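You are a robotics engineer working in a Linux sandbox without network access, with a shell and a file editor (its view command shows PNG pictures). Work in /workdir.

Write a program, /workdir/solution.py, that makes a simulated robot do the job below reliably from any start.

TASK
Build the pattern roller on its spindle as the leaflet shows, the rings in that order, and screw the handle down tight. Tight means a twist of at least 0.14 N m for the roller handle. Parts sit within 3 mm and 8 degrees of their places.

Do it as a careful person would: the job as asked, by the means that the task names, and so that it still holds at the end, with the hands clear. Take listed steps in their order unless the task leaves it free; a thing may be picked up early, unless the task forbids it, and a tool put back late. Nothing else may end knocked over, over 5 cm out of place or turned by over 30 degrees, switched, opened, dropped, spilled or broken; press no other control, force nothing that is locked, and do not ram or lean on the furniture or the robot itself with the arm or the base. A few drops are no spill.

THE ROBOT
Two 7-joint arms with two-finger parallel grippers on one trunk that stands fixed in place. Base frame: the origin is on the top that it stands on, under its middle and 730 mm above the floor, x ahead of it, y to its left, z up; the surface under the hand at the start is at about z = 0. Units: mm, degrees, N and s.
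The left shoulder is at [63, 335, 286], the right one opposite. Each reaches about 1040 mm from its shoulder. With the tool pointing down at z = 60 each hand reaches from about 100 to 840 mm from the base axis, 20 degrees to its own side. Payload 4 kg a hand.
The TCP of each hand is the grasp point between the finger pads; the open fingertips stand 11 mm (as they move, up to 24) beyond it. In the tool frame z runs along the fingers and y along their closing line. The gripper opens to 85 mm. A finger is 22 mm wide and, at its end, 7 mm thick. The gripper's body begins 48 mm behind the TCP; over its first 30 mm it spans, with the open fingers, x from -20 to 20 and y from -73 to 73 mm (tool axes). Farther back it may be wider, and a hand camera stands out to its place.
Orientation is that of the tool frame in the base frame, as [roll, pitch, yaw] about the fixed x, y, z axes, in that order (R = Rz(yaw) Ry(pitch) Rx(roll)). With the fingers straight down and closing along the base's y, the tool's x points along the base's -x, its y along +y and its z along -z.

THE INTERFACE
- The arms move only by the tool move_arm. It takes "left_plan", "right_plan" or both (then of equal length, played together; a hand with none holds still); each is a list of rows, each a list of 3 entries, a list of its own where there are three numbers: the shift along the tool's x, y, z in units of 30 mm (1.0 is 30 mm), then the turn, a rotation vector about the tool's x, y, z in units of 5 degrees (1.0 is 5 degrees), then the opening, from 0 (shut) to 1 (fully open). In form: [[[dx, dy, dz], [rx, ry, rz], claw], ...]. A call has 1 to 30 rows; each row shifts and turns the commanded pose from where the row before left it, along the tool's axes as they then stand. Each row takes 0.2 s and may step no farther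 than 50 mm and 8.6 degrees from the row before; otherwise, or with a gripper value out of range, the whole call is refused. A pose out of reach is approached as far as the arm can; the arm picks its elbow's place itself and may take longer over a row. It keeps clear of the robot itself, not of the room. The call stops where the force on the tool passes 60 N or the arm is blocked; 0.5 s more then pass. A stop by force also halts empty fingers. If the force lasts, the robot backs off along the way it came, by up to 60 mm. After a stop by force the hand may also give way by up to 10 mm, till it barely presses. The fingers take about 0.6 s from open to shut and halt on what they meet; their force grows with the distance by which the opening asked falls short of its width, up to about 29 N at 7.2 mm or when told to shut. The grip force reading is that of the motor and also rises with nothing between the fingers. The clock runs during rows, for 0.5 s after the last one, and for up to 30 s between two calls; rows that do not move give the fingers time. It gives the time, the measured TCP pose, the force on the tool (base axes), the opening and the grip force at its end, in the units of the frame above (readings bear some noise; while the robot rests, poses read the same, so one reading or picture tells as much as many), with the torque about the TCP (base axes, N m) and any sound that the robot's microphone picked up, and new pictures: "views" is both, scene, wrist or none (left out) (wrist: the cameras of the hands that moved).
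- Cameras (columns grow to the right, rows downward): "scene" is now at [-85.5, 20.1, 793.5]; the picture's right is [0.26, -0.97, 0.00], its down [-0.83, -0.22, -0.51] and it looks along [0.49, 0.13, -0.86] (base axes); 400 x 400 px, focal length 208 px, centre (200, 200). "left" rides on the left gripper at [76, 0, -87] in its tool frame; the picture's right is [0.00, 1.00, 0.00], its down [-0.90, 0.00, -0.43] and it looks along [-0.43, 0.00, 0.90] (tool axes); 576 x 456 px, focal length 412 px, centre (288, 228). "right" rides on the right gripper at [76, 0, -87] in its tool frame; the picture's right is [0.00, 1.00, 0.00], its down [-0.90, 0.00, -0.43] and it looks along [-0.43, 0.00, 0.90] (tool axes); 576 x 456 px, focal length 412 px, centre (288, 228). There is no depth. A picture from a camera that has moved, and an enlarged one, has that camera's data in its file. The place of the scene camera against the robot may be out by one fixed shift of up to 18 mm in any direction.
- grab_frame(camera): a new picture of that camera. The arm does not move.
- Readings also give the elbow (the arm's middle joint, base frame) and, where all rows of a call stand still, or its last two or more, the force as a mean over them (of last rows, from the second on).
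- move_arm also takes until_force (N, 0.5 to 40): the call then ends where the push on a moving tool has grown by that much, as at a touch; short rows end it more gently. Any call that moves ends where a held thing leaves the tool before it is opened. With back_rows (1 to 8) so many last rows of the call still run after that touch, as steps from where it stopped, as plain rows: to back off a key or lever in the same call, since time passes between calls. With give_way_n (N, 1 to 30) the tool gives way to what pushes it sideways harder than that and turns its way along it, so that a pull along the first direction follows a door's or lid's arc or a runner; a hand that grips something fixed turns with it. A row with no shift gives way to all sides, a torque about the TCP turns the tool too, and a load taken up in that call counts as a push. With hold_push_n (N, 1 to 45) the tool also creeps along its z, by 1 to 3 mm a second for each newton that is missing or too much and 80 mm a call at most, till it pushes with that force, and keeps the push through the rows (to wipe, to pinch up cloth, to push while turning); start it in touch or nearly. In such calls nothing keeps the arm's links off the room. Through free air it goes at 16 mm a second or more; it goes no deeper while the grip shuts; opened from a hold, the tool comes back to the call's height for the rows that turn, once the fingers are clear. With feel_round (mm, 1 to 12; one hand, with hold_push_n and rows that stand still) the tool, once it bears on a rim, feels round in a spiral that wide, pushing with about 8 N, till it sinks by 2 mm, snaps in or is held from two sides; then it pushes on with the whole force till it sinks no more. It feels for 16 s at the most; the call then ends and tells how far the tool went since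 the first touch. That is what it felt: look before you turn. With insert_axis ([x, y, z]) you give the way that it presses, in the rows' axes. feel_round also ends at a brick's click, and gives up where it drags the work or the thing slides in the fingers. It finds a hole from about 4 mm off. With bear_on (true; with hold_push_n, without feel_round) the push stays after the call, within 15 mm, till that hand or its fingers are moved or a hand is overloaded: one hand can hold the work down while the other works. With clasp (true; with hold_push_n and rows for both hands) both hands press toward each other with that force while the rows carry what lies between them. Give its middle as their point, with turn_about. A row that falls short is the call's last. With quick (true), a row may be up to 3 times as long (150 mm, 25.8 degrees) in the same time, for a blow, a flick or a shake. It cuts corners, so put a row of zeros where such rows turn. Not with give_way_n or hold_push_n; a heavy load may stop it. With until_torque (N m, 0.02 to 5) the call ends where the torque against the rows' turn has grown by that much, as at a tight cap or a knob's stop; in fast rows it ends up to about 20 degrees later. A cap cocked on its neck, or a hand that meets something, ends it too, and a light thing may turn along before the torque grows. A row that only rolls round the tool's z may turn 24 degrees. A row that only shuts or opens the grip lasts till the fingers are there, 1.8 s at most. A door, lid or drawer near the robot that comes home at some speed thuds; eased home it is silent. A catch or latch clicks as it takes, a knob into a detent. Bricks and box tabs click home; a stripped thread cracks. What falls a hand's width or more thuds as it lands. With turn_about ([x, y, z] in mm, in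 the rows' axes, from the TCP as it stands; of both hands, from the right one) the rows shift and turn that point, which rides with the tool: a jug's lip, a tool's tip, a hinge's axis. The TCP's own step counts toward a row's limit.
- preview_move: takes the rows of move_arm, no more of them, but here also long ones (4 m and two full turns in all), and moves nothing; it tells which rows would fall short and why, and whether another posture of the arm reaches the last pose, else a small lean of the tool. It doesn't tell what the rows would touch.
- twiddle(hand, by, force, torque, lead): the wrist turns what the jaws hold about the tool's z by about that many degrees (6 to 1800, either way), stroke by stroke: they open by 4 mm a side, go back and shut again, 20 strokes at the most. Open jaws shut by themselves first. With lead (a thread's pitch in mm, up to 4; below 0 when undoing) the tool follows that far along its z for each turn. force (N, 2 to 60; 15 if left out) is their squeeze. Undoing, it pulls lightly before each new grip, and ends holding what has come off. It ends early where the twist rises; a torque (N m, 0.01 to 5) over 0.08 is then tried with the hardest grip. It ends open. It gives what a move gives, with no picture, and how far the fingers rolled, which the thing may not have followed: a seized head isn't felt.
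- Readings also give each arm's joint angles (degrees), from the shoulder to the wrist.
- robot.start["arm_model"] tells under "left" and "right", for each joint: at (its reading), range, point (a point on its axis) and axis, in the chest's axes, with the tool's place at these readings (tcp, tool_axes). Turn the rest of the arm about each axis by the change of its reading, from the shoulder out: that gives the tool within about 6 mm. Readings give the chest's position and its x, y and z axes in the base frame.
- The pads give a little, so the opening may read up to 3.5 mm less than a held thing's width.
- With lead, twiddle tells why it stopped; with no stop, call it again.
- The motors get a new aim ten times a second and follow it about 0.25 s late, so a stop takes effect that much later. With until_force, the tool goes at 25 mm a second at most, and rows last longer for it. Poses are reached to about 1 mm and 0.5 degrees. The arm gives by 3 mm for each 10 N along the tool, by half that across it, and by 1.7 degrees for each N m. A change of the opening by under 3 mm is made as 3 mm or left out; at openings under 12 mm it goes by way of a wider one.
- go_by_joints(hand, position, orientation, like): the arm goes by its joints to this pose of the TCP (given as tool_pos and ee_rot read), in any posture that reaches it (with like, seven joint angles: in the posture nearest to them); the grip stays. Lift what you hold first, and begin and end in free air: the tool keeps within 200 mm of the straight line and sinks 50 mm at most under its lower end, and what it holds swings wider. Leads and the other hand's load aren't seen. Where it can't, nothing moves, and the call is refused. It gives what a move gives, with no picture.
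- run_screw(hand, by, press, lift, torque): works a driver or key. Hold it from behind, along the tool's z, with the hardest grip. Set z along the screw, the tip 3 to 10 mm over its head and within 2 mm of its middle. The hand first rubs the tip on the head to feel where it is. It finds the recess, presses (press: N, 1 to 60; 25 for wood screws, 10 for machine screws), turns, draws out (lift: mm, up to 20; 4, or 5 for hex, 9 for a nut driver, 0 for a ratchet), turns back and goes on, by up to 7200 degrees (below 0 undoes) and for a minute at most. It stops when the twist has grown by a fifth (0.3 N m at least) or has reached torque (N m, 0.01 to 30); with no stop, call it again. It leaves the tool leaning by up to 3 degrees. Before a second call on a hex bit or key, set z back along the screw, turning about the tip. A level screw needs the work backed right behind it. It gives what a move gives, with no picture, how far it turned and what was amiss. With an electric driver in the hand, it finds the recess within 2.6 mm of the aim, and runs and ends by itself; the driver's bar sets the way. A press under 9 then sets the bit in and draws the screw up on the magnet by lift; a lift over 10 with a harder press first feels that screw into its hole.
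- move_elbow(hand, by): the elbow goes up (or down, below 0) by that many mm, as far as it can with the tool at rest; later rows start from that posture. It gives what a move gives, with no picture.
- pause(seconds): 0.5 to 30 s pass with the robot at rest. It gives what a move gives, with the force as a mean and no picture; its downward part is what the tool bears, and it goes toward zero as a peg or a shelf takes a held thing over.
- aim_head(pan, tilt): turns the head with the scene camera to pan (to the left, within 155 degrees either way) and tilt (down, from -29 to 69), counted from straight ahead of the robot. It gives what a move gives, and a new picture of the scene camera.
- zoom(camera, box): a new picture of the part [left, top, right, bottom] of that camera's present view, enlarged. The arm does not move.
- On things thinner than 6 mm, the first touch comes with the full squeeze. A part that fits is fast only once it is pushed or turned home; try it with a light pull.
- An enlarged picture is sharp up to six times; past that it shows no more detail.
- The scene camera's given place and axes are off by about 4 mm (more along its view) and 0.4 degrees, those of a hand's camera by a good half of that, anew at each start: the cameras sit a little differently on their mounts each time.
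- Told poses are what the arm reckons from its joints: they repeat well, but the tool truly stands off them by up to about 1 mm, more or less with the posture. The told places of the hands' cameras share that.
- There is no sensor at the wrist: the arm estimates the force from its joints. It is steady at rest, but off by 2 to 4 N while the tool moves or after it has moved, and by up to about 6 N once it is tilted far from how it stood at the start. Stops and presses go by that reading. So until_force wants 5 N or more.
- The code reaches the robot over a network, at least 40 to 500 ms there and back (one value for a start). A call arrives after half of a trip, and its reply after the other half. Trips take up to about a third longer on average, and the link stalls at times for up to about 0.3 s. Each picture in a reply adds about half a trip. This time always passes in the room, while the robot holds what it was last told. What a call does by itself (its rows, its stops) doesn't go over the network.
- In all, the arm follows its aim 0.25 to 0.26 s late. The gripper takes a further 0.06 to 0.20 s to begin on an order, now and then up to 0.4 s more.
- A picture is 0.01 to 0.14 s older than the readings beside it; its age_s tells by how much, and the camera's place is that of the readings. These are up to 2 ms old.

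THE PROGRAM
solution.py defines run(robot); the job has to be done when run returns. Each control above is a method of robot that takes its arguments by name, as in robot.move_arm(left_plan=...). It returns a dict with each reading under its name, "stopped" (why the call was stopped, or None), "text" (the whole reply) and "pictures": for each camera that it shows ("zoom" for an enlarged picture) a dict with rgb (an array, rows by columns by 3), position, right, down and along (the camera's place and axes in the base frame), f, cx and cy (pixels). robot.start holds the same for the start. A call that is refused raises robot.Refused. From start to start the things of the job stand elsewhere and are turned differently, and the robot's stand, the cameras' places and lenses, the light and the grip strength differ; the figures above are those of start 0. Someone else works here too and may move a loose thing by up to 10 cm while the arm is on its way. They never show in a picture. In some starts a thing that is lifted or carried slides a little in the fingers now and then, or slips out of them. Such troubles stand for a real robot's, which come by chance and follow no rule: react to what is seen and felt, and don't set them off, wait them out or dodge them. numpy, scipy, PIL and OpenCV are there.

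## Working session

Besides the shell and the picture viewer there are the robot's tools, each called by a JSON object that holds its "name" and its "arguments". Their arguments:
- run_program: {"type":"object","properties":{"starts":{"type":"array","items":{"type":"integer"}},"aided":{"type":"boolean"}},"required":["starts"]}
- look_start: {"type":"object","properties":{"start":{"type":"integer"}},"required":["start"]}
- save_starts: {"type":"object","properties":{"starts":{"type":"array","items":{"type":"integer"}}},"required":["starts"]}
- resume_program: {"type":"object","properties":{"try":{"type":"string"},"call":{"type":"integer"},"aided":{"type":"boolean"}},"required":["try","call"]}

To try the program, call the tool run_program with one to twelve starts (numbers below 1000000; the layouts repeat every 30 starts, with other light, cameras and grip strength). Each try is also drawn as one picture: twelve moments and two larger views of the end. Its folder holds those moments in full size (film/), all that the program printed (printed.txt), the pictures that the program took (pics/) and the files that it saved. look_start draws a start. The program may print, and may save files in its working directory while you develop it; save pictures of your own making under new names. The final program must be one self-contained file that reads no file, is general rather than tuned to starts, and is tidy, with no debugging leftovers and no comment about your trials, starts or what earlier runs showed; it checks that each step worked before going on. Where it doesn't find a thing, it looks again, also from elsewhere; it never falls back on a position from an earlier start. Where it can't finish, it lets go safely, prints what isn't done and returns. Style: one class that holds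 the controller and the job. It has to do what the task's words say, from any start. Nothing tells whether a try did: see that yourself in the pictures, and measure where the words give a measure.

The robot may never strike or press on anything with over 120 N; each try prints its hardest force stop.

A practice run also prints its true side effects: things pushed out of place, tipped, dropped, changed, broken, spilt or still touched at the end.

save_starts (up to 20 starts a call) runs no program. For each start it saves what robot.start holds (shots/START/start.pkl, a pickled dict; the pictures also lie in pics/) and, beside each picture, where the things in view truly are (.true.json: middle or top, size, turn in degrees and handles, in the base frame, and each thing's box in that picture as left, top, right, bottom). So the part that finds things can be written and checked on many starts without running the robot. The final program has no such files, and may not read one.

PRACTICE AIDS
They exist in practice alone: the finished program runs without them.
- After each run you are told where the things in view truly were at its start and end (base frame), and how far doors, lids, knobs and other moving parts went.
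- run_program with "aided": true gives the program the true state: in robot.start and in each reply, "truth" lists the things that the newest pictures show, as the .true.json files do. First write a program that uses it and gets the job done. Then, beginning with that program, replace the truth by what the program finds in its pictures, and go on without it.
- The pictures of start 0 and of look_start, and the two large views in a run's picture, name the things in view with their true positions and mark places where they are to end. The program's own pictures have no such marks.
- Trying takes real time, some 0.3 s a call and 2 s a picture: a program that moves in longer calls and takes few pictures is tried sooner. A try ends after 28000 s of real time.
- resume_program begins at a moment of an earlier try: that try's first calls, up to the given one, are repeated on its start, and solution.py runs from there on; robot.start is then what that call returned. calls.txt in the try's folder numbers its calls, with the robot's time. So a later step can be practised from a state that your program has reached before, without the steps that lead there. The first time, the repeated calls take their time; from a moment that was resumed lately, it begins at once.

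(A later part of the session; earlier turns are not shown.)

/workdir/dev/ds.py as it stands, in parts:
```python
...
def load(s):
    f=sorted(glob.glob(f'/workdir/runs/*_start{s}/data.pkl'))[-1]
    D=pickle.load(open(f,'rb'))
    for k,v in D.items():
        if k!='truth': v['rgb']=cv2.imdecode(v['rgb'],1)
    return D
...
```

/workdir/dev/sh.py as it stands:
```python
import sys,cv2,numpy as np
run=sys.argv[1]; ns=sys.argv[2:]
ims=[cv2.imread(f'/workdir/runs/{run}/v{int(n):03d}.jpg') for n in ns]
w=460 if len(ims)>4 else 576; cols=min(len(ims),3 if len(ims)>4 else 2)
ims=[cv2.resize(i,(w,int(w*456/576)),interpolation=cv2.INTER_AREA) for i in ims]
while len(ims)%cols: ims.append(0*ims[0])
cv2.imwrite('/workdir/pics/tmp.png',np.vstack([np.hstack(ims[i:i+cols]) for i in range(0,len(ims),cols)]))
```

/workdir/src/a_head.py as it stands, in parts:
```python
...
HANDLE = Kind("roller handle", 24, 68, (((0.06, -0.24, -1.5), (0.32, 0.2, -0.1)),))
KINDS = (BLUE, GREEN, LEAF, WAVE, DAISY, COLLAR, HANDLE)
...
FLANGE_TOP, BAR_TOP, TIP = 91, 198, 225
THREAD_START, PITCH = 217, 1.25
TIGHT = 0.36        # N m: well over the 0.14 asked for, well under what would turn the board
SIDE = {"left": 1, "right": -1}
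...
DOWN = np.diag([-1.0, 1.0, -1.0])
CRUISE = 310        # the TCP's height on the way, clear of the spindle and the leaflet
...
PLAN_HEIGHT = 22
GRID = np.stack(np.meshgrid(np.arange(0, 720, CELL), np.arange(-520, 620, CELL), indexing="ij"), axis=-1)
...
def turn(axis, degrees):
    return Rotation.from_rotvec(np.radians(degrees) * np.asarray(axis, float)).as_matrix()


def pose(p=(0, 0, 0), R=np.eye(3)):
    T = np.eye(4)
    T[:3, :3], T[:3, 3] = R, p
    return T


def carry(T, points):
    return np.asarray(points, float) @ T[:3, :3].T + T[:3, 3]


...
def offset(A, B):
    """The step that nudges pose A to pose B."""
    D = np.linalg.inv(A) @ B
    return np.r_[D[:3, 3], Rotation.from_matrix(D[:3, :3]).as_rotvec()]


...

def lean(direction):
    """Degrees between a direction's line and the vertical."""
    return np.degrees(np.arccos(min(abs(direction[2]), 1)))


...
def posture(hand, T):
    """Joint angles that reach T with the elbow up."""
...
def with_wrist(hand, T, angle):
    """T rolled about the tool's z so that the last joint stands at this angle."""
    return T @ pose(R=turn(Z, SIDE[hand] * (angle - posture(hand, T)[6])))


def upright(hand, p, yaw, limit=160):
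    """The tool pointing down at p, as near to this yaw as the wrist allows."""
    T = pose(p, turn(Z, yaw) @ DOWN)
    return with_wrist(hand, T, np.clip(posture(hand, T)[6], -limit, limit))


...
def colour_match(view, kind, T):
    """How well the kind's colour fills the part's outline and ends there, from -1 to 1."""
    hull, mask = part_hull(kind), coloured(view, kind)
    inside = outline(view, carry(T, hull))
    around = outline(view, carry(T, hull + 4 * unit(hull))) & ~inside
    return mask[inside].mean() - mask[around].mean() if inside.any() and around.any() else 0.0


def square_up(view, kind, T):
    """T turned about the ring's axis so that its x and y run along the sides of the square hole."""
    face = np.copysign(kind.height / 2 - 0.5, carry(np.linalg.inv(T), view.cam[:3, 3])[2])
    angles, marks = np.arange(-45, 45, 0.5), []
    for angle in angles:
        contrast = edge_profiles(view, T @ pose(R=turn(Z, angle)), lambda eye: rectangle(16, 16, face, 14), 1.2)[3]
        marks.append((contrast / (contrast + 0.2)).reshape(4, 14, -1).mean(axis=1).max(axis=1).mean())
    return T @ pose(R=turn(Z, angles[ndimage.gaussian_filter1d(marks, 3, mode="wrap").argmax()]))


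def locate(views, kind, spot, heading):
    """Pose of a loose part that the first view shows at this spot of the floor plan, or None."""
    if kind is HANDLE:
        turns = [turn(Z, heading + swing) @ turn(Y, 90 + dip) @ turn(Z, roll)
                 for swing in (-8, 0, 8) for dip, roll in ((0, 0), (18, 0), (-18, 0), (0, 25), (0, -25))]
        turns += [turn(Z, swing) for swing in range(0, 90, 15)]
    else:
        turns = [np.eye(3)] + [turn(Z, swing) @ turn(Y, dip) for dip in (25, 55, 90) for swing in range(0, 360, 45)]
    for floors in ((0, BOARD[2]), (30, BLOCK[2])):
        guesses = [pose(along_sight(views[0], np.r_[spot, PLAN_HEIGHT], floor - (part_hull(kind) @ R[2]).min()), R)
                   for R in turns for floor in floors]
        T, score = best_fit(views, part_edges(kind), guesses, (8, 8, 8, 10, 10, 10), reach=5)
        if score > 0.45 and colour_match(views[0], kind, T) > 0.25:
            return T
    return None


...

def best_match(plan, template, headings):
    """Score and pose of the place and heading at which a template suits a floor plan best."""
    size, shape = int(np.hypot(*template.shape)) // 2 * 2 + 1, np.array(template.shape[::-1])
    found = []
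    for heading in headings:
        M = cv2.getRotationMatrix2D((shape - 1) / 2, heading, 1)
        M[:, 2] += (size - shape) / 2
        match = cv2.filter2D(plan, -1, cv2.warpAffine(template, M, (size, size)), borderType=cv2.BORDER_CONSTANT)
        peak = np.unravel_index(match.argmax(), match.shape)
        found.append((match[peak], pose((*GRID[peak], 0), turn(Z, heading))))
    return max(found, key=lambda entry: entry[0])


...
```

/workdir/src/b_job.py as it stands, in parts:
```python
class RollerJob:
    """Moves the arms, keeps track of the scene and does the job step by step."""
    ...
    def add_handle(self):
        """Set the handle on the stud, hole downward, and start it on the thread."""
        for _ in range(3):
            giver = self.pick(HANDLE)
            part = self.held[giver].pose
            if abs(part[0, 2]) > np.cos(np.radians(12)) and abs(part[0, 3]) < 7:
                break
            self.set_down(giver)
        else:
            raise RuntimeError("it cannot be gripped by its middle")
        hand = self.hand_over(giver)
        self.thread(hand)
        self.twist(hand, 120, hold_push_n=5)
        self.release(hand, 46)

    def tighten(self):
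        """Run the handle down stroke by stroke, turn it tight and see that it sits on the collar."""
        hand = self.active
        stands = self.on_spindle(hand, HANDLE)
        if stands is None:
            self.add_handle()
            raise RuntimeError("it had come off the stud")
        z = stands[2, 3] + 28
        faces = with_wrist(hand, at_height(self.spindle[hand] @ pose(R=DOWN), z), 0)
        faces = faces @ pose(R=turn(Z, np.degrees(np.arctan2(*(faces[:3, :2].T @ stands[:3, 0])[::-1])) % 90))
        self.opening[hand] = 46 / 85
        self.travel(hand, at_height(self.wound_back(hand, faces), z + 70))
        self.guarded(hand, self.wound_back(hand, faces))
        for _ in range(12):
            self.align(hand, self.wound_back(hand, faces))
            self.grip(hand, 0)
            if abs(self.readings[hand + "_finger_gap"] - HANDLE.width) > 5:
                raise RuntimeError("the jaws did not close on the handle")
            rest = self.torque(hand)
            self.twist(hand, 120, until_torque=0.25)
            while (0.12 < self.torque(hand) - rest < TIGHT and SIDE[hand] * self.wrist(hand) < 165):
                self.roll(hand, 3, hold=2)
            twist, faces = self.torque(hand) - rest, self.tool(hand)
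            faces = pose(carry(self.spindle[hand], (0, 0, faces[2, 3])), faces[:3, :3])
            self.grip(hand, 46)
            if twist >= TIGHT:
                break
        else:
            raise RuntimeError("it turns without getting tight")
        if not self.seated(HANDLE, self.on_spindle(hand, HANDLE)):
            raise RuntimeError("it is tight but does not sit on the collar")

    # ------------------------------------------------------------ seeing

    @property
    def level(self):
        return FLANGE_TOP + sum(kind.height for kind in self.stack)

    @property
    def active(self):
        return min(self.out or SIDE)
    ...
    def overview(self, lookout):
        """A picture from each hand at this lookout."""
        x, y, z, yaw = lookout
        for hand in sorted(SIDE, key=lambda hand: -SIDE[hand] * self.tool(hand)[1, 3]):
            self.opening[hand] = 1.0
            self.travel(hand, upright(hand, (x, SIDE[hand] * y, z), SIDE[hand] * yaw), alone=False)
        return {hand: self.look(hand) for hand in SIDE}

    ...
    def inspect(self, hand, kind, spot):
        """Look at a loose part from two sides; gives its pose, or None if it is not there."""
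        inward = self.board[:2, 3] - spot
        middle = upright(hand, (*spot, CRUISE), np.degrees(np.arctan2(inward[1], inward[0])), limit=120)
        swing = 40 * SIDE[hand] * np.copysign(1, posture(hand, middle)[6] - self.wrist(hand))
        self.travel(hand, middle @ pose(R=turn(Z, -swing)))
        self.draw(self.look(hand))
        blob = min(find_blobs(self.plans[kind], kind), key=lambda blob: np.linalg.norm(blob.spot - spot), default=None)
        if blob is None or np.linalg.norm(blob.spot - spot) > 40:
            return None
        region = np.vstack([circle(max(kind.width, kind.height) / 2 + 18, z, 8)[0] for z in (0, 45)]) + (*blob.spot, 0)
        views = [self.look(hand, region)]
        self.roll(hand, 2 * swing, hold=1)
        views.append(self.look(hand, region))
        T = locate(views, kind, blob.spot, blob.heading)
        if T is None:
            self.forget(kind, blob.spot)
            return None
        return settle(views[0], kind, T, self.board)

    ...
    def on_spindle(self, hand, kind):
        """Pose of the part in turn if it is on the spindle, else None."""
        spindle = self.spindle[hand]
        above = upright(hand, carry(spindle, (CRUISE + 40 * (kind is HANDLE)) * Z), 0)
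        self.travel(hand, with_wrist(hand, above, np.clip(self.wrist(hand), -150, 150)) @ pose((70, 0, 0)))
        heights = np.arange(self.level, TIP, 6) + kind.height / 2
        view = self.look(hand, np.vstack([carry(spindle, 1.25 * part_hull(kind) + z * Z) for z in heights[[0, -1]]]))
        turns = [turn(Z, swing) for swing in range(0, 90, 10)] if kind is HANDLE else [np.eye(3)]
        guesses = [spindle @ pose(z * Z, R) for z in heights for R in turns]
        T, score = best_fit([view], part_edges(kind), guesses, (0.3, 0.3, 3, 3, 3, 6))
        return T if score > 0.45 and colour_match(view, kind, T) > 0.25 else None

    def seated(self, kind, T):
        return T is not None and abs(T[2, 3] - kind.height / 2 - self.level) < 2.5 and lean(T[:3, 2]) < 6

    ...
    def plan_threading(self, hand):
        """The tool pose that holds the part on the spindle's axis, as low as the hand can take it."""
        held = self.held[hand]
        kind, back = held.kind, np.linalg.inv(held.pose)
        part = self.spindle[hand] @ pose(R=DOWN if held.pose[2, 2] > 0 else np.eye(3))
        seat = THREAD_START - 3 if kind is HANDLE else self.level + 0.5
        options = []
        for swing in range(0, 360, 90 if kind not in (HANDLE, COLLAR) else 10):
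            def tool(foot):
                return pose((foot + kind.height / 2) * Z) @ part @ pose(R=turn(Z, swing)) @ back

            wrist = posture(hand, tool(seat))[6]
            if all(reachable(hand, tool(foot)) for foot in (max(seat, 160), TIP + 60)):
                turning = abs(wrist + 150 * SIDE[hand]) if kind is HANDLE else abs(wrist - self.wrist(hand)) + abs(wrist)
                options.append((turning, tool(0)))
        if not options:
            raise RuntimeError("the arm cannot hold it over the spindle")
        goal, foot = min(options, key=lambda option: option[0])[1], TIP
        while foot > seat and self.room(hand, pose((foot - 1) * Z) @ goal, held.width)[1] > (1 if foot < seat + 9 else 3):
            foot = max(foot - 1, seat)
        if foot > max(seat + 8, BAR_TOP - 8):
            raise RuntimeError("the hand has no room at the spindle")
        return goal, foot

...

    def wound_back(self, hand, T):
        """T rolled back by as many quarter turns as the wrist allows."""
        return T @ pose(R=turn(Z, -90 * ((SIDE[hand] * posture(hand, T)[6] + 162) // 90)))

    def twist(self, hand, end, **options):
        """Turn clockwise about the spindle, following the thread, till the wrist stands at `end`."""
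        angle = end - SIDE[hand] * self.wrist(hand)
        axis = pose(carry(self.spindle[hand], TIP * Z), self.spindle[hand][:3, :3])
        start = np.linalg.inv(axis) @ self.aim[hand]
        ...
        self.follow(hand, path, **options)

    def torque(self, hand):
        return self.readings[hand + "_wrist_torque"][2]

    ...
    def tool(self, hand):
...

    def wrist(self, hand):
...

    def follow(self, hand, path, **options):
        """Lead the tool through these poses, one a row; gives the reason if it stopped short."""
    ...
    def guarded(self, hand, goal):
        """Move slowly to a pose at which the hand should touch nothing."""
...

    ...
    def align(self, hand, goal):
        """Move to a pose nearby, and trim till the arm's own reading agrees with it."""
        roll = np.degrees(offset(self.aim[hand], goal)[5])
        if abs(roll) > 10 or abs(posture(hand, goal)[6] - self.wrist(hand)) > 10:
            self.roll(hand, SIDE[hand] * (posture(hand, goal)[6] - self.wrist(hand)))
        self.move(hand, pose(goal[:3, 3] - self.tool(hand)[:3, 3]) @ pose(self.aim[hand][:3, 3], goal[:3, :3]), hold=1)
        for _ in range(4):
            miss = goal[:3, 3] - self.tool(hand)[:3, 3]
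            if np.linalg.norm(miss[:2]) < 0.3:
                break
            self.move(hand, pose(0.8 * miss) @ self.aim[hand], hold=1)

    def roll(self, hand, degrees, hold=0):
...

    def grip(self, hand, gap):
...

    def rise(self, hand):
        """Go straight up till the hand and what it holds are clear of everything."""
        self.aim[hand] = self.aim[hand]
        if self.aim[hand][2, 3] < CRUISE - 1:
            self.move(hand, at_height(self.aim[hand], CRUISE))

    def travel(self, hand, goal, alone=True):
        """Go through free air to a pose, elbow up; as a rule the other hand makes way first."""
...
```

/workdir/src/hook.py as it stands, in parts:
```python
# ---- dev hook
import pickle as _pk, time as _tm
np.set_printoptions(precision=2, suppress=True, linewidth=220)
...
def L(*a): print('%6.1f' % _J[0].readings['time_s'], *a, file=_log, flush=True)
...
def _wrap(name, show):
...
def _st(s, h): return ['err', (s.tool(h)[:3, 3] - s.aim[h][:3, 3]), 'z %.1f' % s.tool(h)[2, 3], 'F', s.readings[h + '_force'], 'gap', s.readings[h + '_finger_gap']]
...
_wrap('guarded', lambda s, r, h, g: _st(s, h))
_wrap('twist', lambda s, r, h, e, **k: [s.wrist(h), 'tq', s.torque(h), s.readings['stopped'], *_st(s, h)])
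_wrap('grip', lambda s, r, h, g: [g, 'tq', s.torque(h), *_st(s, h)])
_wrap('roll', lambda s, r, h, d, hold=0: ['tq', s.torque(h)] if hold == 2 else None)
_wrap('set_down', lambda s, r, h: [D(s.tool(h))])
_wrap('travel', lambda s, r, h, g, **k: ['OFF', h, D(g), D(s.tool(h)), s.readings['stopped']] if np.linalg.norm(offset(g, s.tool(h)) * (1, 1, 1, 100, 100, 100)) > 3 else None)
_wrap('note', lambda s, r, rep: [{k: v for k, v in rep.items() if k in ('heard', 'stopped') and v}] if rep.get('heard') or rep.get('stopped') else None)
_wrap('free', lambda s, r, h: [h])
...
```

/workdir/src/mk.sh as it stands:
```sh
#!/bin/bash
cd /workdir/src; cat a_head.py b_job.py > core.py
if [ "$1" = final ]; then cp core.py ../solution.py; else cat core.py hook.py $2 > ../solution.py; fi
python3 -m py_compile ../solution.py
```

```bash
cd /workdir; grep -v "^left\|^right\|^chest\|^head\|grip 0 tq\|grip 46 tq\|note {" runs/020_start4/log.txt | sed 's/\[\([-0-9. e]*\)\]$/\1/' | cut -c1-190 | grep -v " open j\| grip j" | head -90
```

```text
 618.7 start j [79.1, 24.3, 42.2, 84.4, -15.4, 78.2, -103.5] elb [99.9, -157.1, 666.9] F [0.6, -0.1, 1.0] T [0.18, -0.06, -0.23] 345.5  21.4 288.6 179.6  -1.1 -67.4
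 621.5 rows [-0.23] 0.0
 621.5 time_s: 621.5
 625.8 back -180 j [10.1, 48.6, -87.7, 84.0, 49.0, 92.6, 18.5] elb [369.2, -287.0, 568.9] F [-0.5, 1.1, 0.9] T [-0.01, -0.17, -0.21] 344.1  24.1 276.4 179.7   0.5 112.6
 636.4 turned False j [23.5, 26.8, -42.6, 85.0, 18.2, 75.0, -135.1] elb [233.1, -262.0, 662.8] F [-2.7, 2.3, 1.2] T [0.46, -0.16, -0.17]  342.8   24.2  275.8 -179.9    0.4  -67.5
 643.0 back -270 j [12.6, 62.4, -106.7, 84.3, 63.1, 107.5, 97.4] elb [423.9, -262.2, 486.1] F [1.2, 0.2, 1.1] T [0.08, 0.05, -0.21]  343.5   24.2  276.  -179.9    0.2 -157.4
 650.9 turned False j [15.9, 32.3, -58.4, 84.6, 27.5, 78.4, -53.4] elb [274.0, -278.0, 644.0] F [-1.4, 0.3, -0.3] T [0.39, 0.32, -0.16]  343.5   23.7  275.5 -179.8    0.    22.3
 656.3 back -180 j [11.6, 58.7, -101.5, 84.1, 59.3, 103.3, 100.0] elb [412.0, -271.0, 510.0] F [-1.1, -1.1, -0.2] T [0.3, -0.14, -0.15]  343.4   23.8  275.6 -179.6    0.1 -157.6
 666.3 turned False j [17.1, 31.5, -56.1, 84.4, 26.2, 78.1, -52.3] elb [268.0, -274.9, 648.0] F [-0.8, 0.9, 0.2] T [0.48, 0.31, -0.17]  343.2   24.4  276.  -179.9    0.1   22.4
 671.6 back -180 j [11.0, 57.5, -100.1, 84.3, 58.1, 101.7, 101.1] elb [406.9, -276.1, 517.0] F [0.4, -0.5, 0.2] T [0.14, -0.01, -0.12]  343.    23.7  276.5 -179.9    0.1 -157.4
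 679.2 turned False j [16.0, 32.0, -58.0, 84.7, 27.2, 78.2, -53.1] elb [271.8, -278.0, 646.0] F [-1.6, 0.7, -1.1] T [0.33, 0.1, -0.1]  342.8   23.6  276.  -179.8   -0.1   22.5
 684.5 back -180 j [11.3, 58.6, -101.6, 84.3, 59.2, 102.9, 100.3] elb [411.0, -273.1, 510.8] F [0.6, -2.1, -0.1] T [0.42, 0.12, -0.18]  343.2   24.   276.3 -180.     0.2 -157.4
 693.3 turned False j [17.3, 31.4, -55.6, 84.3, 25.9, 78.0, -51.8] elb [267.0, -274.2, 648.2] F [-1.2, 0.9, 0.8] T [0.41, 0.34, -0.14]  343.6   24.5  275.7 -179.9    0.1   22.6
 698.7 back -180 j [11.1, 56.9, -99.2, 84.1, 57.7, 101.3, 101.6] elb [404.9, -276.0, 520.8] F [-0.3, -1.5, 0.2] T [0.42, -0.06, -0.08]  344.    23.5  275.7 -179.5    0.2 -157.4
 707.4 turned False j [16.2, 32.2, -57.7, 84.3, 27.0, 78.5, -52.7] elb [272.9, -277.0, 644.9] F [-0.9, -0.8, -0.6] T [0.43, 0.43, -0.21]  343.6   24.   275.6 -179.8    0.2   22.6
 713.3 back -180 j [11.1, 58.1, -100.9, 84.3, 58.9, 102.4, 100.8] elb [410.0, -274.2, 514.0] F [1.8, 0.1, 1.6] T [-0.01, 0.18, -0.19]  344.1   23.9  276.3 -179.8    0.3 -157.2
 720.8 turned False j [17.0, 31.6, -56.0, 84.2, 26.0, 78.2, -51.8] elb [268.9, -275.0, 647.0] F [-1.9, 0.6, 0.2] T [0.27, 0.12, -0.26]  343.4   24.5  275.8 -179.9    0.3   22.7
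 726.9 back -180 j [10.9, 57.0, -99.5, 84.3, 57.8, 101.2, 101.6] elb [405.9, -276.0, 520.0] F [1.5, -0.8, -1.3] T [0.23, 0.26, -0.3]  343.5   24.   276.2 -179.8    0.3 -157.2
 736.6 turned True j [13.7, 35.5, -65.0, 83.8, 31.8, 81.1, -27.7] elb [295.0, -282.1, 631.9] F [-1.1, 0.7, -0.3] T [-0.01, -0.26, -0.21]  343.7   24.5  276.  -179.7    0.3   51.8
 738.0 roll tq -0.16
 741.8    step 51.0 [-0.16, -0.19, -0.19, -0.19] -0.18
 743.2 roll tq -0.24
 747.1    step 50.0 [-0.24, -0.24, -0.24, -0.24] -0.24
 748.5 roll tq -0.13
 752.3    step 49.0 [-0.13, -0.14, -0.15, -0.14] -0.14
 753.7 roll tq -0.06
 757.6    step 48.0 [-0.06, -0.05, -0.06, -0.05] -0.05
 758.9 roll tq -0.07
 762.8    step 47.0 [-0.07, -0.07, -0.07, -0.07] -0.07
 764.2 roll tq -0.02
 768.0    step 46.2 [-0.02, -0.03, -0.04, -0.03] -0.03
 769.4 roll tq -0.08
 773.3    step 45.2 [-0.08, -0.08, -0.08, -0.09] -0.08
 774.7 roll tq -0.06
 778.5    step 44.2 [-0.06, -0.07, -0.08, -0.07] -0.07
 779.9 roll tq -0.19
 783.8    step 43.2 [-0.19, -0.19, -0.19, -0.19] -0.19
 785.1 roll tq -0.09
 789.0    step 42.2 [-0.09, -0.1, -0.11, -0.11] -0.10
 790.4 roll tq -0.19
 794.2    step 41.2 [-0.19, -0.19, -0.19, -0.19] -0.19
 795.6 roll tq -0.17
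 799.5    step 40.2 [-0.17, -0.18, -0.18, -0.19] -0.18
 803.4 back -90 j [9.8, 48.7, -87.7, 83.9, 48.5, 92.3, 36.3] elb [369.0, -288.0, 567.9] F [-1.2, -1.4, 0.6] T [0.42, -0.14, -0.15]  343.8   24.6  276.  -179.9   -0.1  130. 
 809.2 turned True j [18.4, 30.5, -53.4, 84.4, 24.7, 77.4, -81.0] elb [261.1, -272.1, 650.9] F [-1.0, -0.2, 1.1] T [0.03, -0.3, -0.15] 343.4  24.8 275.7 180.    0.   -7.7
 810.6 roll tq -0.07
 814.5    step -8.7 [-0.07, -0.08, -0.08, -0.08] -0.08
 815.9 roll tq -0.1
 819.7    step -9.4 [-0.1, -0.12, -0.12, -0.12] -0.11
 821.1 roll tq -0.1
 824.9    step -10.4 [-0.1, -0.13, -0.14, -0.15] -0.13
 826.3 roll tq 0.09
 830.2    step -11.2 [0.09, 0.01, -0.02, -0.03] 0.01
 831.6 roll tq 0.19
 835.4    step -12.2 [0.19, 0.05, 0.0, -0.02] 0.06
 836.8 roll tq 0.22
 840.7    step -13.2 [0.22, 0.06, 0.01, -0.01] 0.07
 842.0 roll tq 0.26
 845.9    step -14.2 [0.26, 0.09, 0.02, 0.0] 0.09
 847.3 roll tq 0.23
 851.1    step -15.1 [0.23, 0.06, 0.02, 0.0] 0.08
 852.5 roll tq 0.26
 856.4    step -16.1 [0.26, 0.12, 0.05, 0.02] 0.11
 857.8 roll tq 0.27
 861.6    step -17.1 [0.27, 0.12, 0.06, 0.04] 0.12
 863.0 roll tq 0.3
 866.8    step -18.3 [0.3, 0.15, 0.08, 0.06] 0.15
 868.2 roll tq 0.26
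 872.1    step -19.1 [0.26, 0.14, 0.1, 0.08] 0.14
 877.2 back -180 j [10.4, 54.5, -95.8, 84.1, 54.8, 98.0, 61.7] elb [395.2, -280.9, 535.9] F [0.0, -1.2, 0.5] T [0.43, 0.08, -0.16] 342.8  25.4 275.6 179.9  -0.1 160.6
 879.9 turned True j [10.3, 53.9, -95.1, 84.1, 54.2, 97.5, 61.2] elb [393.1, -281.9, 538.9] F [0.3, -1.0, 0.5] T [0.46, -0.04, -0.25]  342.6   25.3  275.9 -180.    -0.1  159.8
 881.2 roll tq -0.15
 885.1    step 159.0 [-0.15, -0.16, -0.15, -0.15] -0.15
 886.5 roll tq -0.03
 890.3    step 158.0 [-0.03, -0.04, -0.04, -0.05] -0.04
 891.7 roll tq -0.02
 895.6    step 156.7 [-0.02, -0.04, -0.04, -0.05] -0.04
 897.0 roll tq 0.05
 900.8    step 156.1 [0.05, 0.01, 0.01, 0.01] 0.02
 902.2 roll tq 0.32
 906.1    step 155.4 [0.32, 0.22, 0.19, 0.17] 0.23
 907.5 roll tq 0.45
 911.3    step 154.3 [0.45, 0.29, 0.21, 0.19] 0.28
 912.7 roll tq 0.5
 916.5    step 153.3 [0.5, 0.36, 0.28, 0.25] 0.35
 917.9 roll tq 0.46
 921.8    step 152.5 [0.46, 0.34, 0.28, 0.26] 0.34
 923.1 roll tq 0.54
 927.0    step 151.6 [0.54, 0.39, 0.32, 0.29] 0.39
 928.4 roll tq 0.53
```

```bash
cd /workdir
python3 - <<'E'
import re
p='/workdir/src/b_job.py'; s=open(p).read()
a=s.index('    def tighten(self):'); b=s.index('    # ------------------------------------------------------------ seeing')
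s=s[:a]+'''    def tighten(self):
        """Run the handle down stroke by stroke, turn it tight and see that it sits on the collar."""
        hand = self.active
        stands = self.on_spindle(hand, HANDLE)
        if stands is None:
            self.add_handle()
            raise RuntimeError("it had come off the stud")
        centre = carry(self.spindle[hand], (stands[2, 3] + 28) * Z)
        goal = min((pose(centre, turn(Z, heading(stands) + quarter) @ DOWN) for quarter in range(0, 360, 90)),
                   key=lambda T: abs(SIDE[hand] * posture(hand, T)[6] + 90))
        self.opening[hand] = 46 / 85
        self.travel(hand, pose(70 * Z) @ goal)
        self.guarded(hand, goal)
        idle = []
        for _ in range(16):
            idle.append(self.torque(hand))
            self.roll(hand, -90 * ((SIDE[hand] * self.wrist(hand) + 135) // 90))
            self.align(hand, pose(centre, turn(Z, heading(self.aim[hand]) + 180) @ DOWN))
            idle.append(self.torque(hand))
            self.grip(hand, 0)
            if abs(self.readings[hand + "_finger_gap"] - HANDLE.width) > 5:
                raise RuntimeError("the jaws did not close on the handle")
            tight = self.twist(hand, 180, until_torque=0.3) and self.pull_tight(hand, np.median(idle))
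            self.grip(hand, 46)
            if tight:
                break
        else:
            raise RuntimeError("it turns without getting tight")
        if not self.seated(HANDLE, self.on_spindle(hand, HANDLE)):
            raise RuntimeError("it is tight but does not sit on the collar")

    def pull_tight(self, hand, idle):
        """Turn on in small steps; whether the wrist comes to bear the full twist in two of them."""
        borne = 0
        for _ in range(10):
            self.roll(hand, 2, hold=2)
            borne += self.torque(hand) - idle > TIGHT
            if borne == 2:
                return True
        return False

'''+s[b:]
a=s.index('    def wound_back('); b=s.index('    def torque(')
s=s[:a]+'''    def twist(self, hand, angle, **options):
        """Turn clockwise about the spindle, following the thread; gives the reason if it stopped short."""
        axis = pose(carry(self.spindle[hand], TIP * Z), self.spindle[hand][:3, :3])
        start = np.linalg.inv(axis) @ self.aim[hand]
        angles = np.linspace(0, angle, int(angle / 8.4) + 2)[1:]
        return self.follow(hand, [axis @ pose(-PITCH * a / 360 * Z, turn(Z, -a)) @ start for a in angles], **options)

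'''+s[b:]
s=s.replace("self.twist(hand, 120, hold_push_n=5)","self.twist(hand, 200, hold_push_n=5)")
s=s.replace("abs(wrist + 150 * SIDE[hand]) if","abs(wrist + 100 * SIDE[hand]) if")
s=s.replace('''        roll = np.degrees(offset(self.aim[hand], goal)[5])
        if abs(roll) > 10 or abs(posture(hand, goal)[6] - self.wrist(hand)) > 10:
            self.roll(hand, SIDE[hand] * (posture(hand, goal)[6] - self.wrist(hand)))
''','')
s=s.replace("        self.aim[hand] = self.aim[hand]\n","")
s=s.replace("key=lambda hand: -SIDE[hand] * self.tool(hand)[1, 3]","key=lambda hand: SIDE[hand] * self.tool(hand)[1, 3]")
s=s.replace("return T if score > 0.45 and colour_match(view, kind, T) > 0.25 else None",
 "above = T[2, 3] - kind.height / 2 > self.level - 4\n        return T if above and score + 0.2 * colour_match(view, kind, T) > 0.53 else None")
s=s.replace("above = upright(hand, carry(spindle, (CRUISE + 40 * (kind is HANDLE)) * Z), 0)\n        self.travel(hand, with_wrist(hand, above,","over = upright(hand, carry(spindle, (CRUISE + 40 * (kind is HANDLE)) * Z), 0)\n        self.travel(hand, with_wrist(hand, over,")
open(p,'w').write(s)
p='/workdir/src/a_head.py'; s=open(p).read()
s=s.replace('''def lean(direction):''','''def heading(T):
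    """Degrees from the base's x to the pose's, seen from above."""
    return np.degrees(np.arctan2(T[1, 0], T[0, 0]))


def lean(direction):''')
s=s.replace("def locate(views, kind, spot, heading):","def locate(views, kind, blob):").replace("turn(Z, heading + swing)","turn(Z, blob.heading + swing)").replace("np.r_[spot, PLAN_HEIGHT]","np.r_[blob.spot, PLAN_HEIGHT]").replace("first view shows at this spot of the floor plan","first view shows as this patch of the floor plan")
s=s.replace("def best_match(plan, template, headings):","def best_match(plan, template, angles):").replace("    for heading in headings:\n        M = cv2.getRotationMatrix2D((shape - 1) / 2, heading, 1)","    for angle in angles:\n        M = cv2.getRotationMatrix2D((shape - 1) / 2, angle, 1)").replace("turn(Z, heading))))","turn(Z, angle))))")
open(p,'w').write(s)
p='/workdir/src/b_job.py'; s=open(p).read()
s=s.replace("locate(views, kind, blob.spot, blob.heading)","locate(views, kind, blob)")
open(p,'w').write(s)
p='/workdir/src/hook.py'; s=open(p).read()
s=s.replace("import pickle as _pk, time as _tm","import pickle as _pk, time as _tm, warnings as _w; _w.simplefilter('ignore', UserWarning)")
s=s.replace("_wrap('note', lambda s, r, rep: [{k: v for k, v in rep.items() if k in ('heard', 'stopped') and v}]","_wrap('note', lambda s, r, rep: [{k: v[:90] for k, v in rep.items() if k in ('heard', 'stopped') and v}]")
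s=s.replace("s.readings['stopped'], *_st(s, h)])\n_wrap('grip'","bool(r), 'yaw %.1f' % heading(s.tool(h)), *_st(s, h)])\n_wrap('grip'")
s=s.replace("['tq', s.torque(h)] if hold == 2","['tq', s.torque(h), 'yaw %.1f' % heading(s.tool(h))] if hold == 2")
s+='''_wrap('pull_tight', lambda s, r, h, idle: [r, 'idle', idle])
_C = [0]; _A = [0]; _SKIP = [0]
_note = RollerJob.note
def _n2(self, r): _C[0] += 1; return _note(self, r)
RollerJob.note = _n2
_att = RollerJob.attempt
def _a2(self, name, step, *a, **k):
    _J[0] = self; _A[0] += 1
    if _A[0] <= _SKIP[0]: return True
    L('#### step', _A[0] - 1, name, 'call', _C[0])
    d = {k: v for k, v in self.__dict__.items() if k != 'robot'}
    d['readings'] = {k: v for k, v in d['readings'].items() if k != 'pictures'}
    d['stack'] = [KINDS.index(k) for k in d['stack']]; d['plans'] = [np.packbits(d['plans'][k]) for k in KINDS]; d['held'] = {}
    d['lens'] = {h: SimpleNamespace(**{k: v for k, v in vars(l).items() if k not in ('tone', 'pic')}) for h, l in d['lens'].items()}
    _pk.dump((d, _C[0]), open('state%02d.pkl' % (_A[0] - 1), 'wb'))
    return _att(self, name, step, *a, **k)
RollerJob.attempt = _a2
def resume(robot, runname, step):
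    d, _C[0] = _pk.load(open('/workdir/runs/%s/state%02d.pkl' % (runname, step), 'rb'))
    J = RollerJob.__new__(RollerJob); J.__dict__.update(d); J.robot = robot; _J[0] = J
    J.stack = [KINDS[i] for i in J.stack]; J.plans = {k: np.unpackbits(p)[:GRID[..., 0].size].reshape(GRID.shape[:2]) > 0 for k, p in zip(KINDS, J.plans)}
    _SKIP[0] = step; return J
'''
open(p,'w').write(s)
E
grep -n "heading" src/*_*.py | cut -c1-170; src/mk.sh dev
```

```text
src/a_head.py:86:def heading(T):
src/a_head.py:378:        turns = [turn(Z, blob.heading + swing) @ turn(Y, 90 + dip) @ turn(Z, roll)
src/a_head.py:423:    """Score and pose of the place and heading at which a template suits a floor plan best."""
src/a_head.py:471:    """The patches in a floor plan that may be parts of this kind: fill, spot and heading of each."""
src/a_head.py:484:                                     heading=np.degrees(np.arctan2(long[1], long[0]))))
src/b_job.py:93:        goal = min((pose(centre, turn(Z, heading(stands) + quarter) @ DOWN) for quarter in range(0, 360, 90)),
src/b_job.py:102:            self.align(hand, pose(centre, turn(Z, heading(self.aim[hand]) + 180) @ DOWN))
src/b_job.py:294:                along = turn(Z, blob.heading)[:2, 0]
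```

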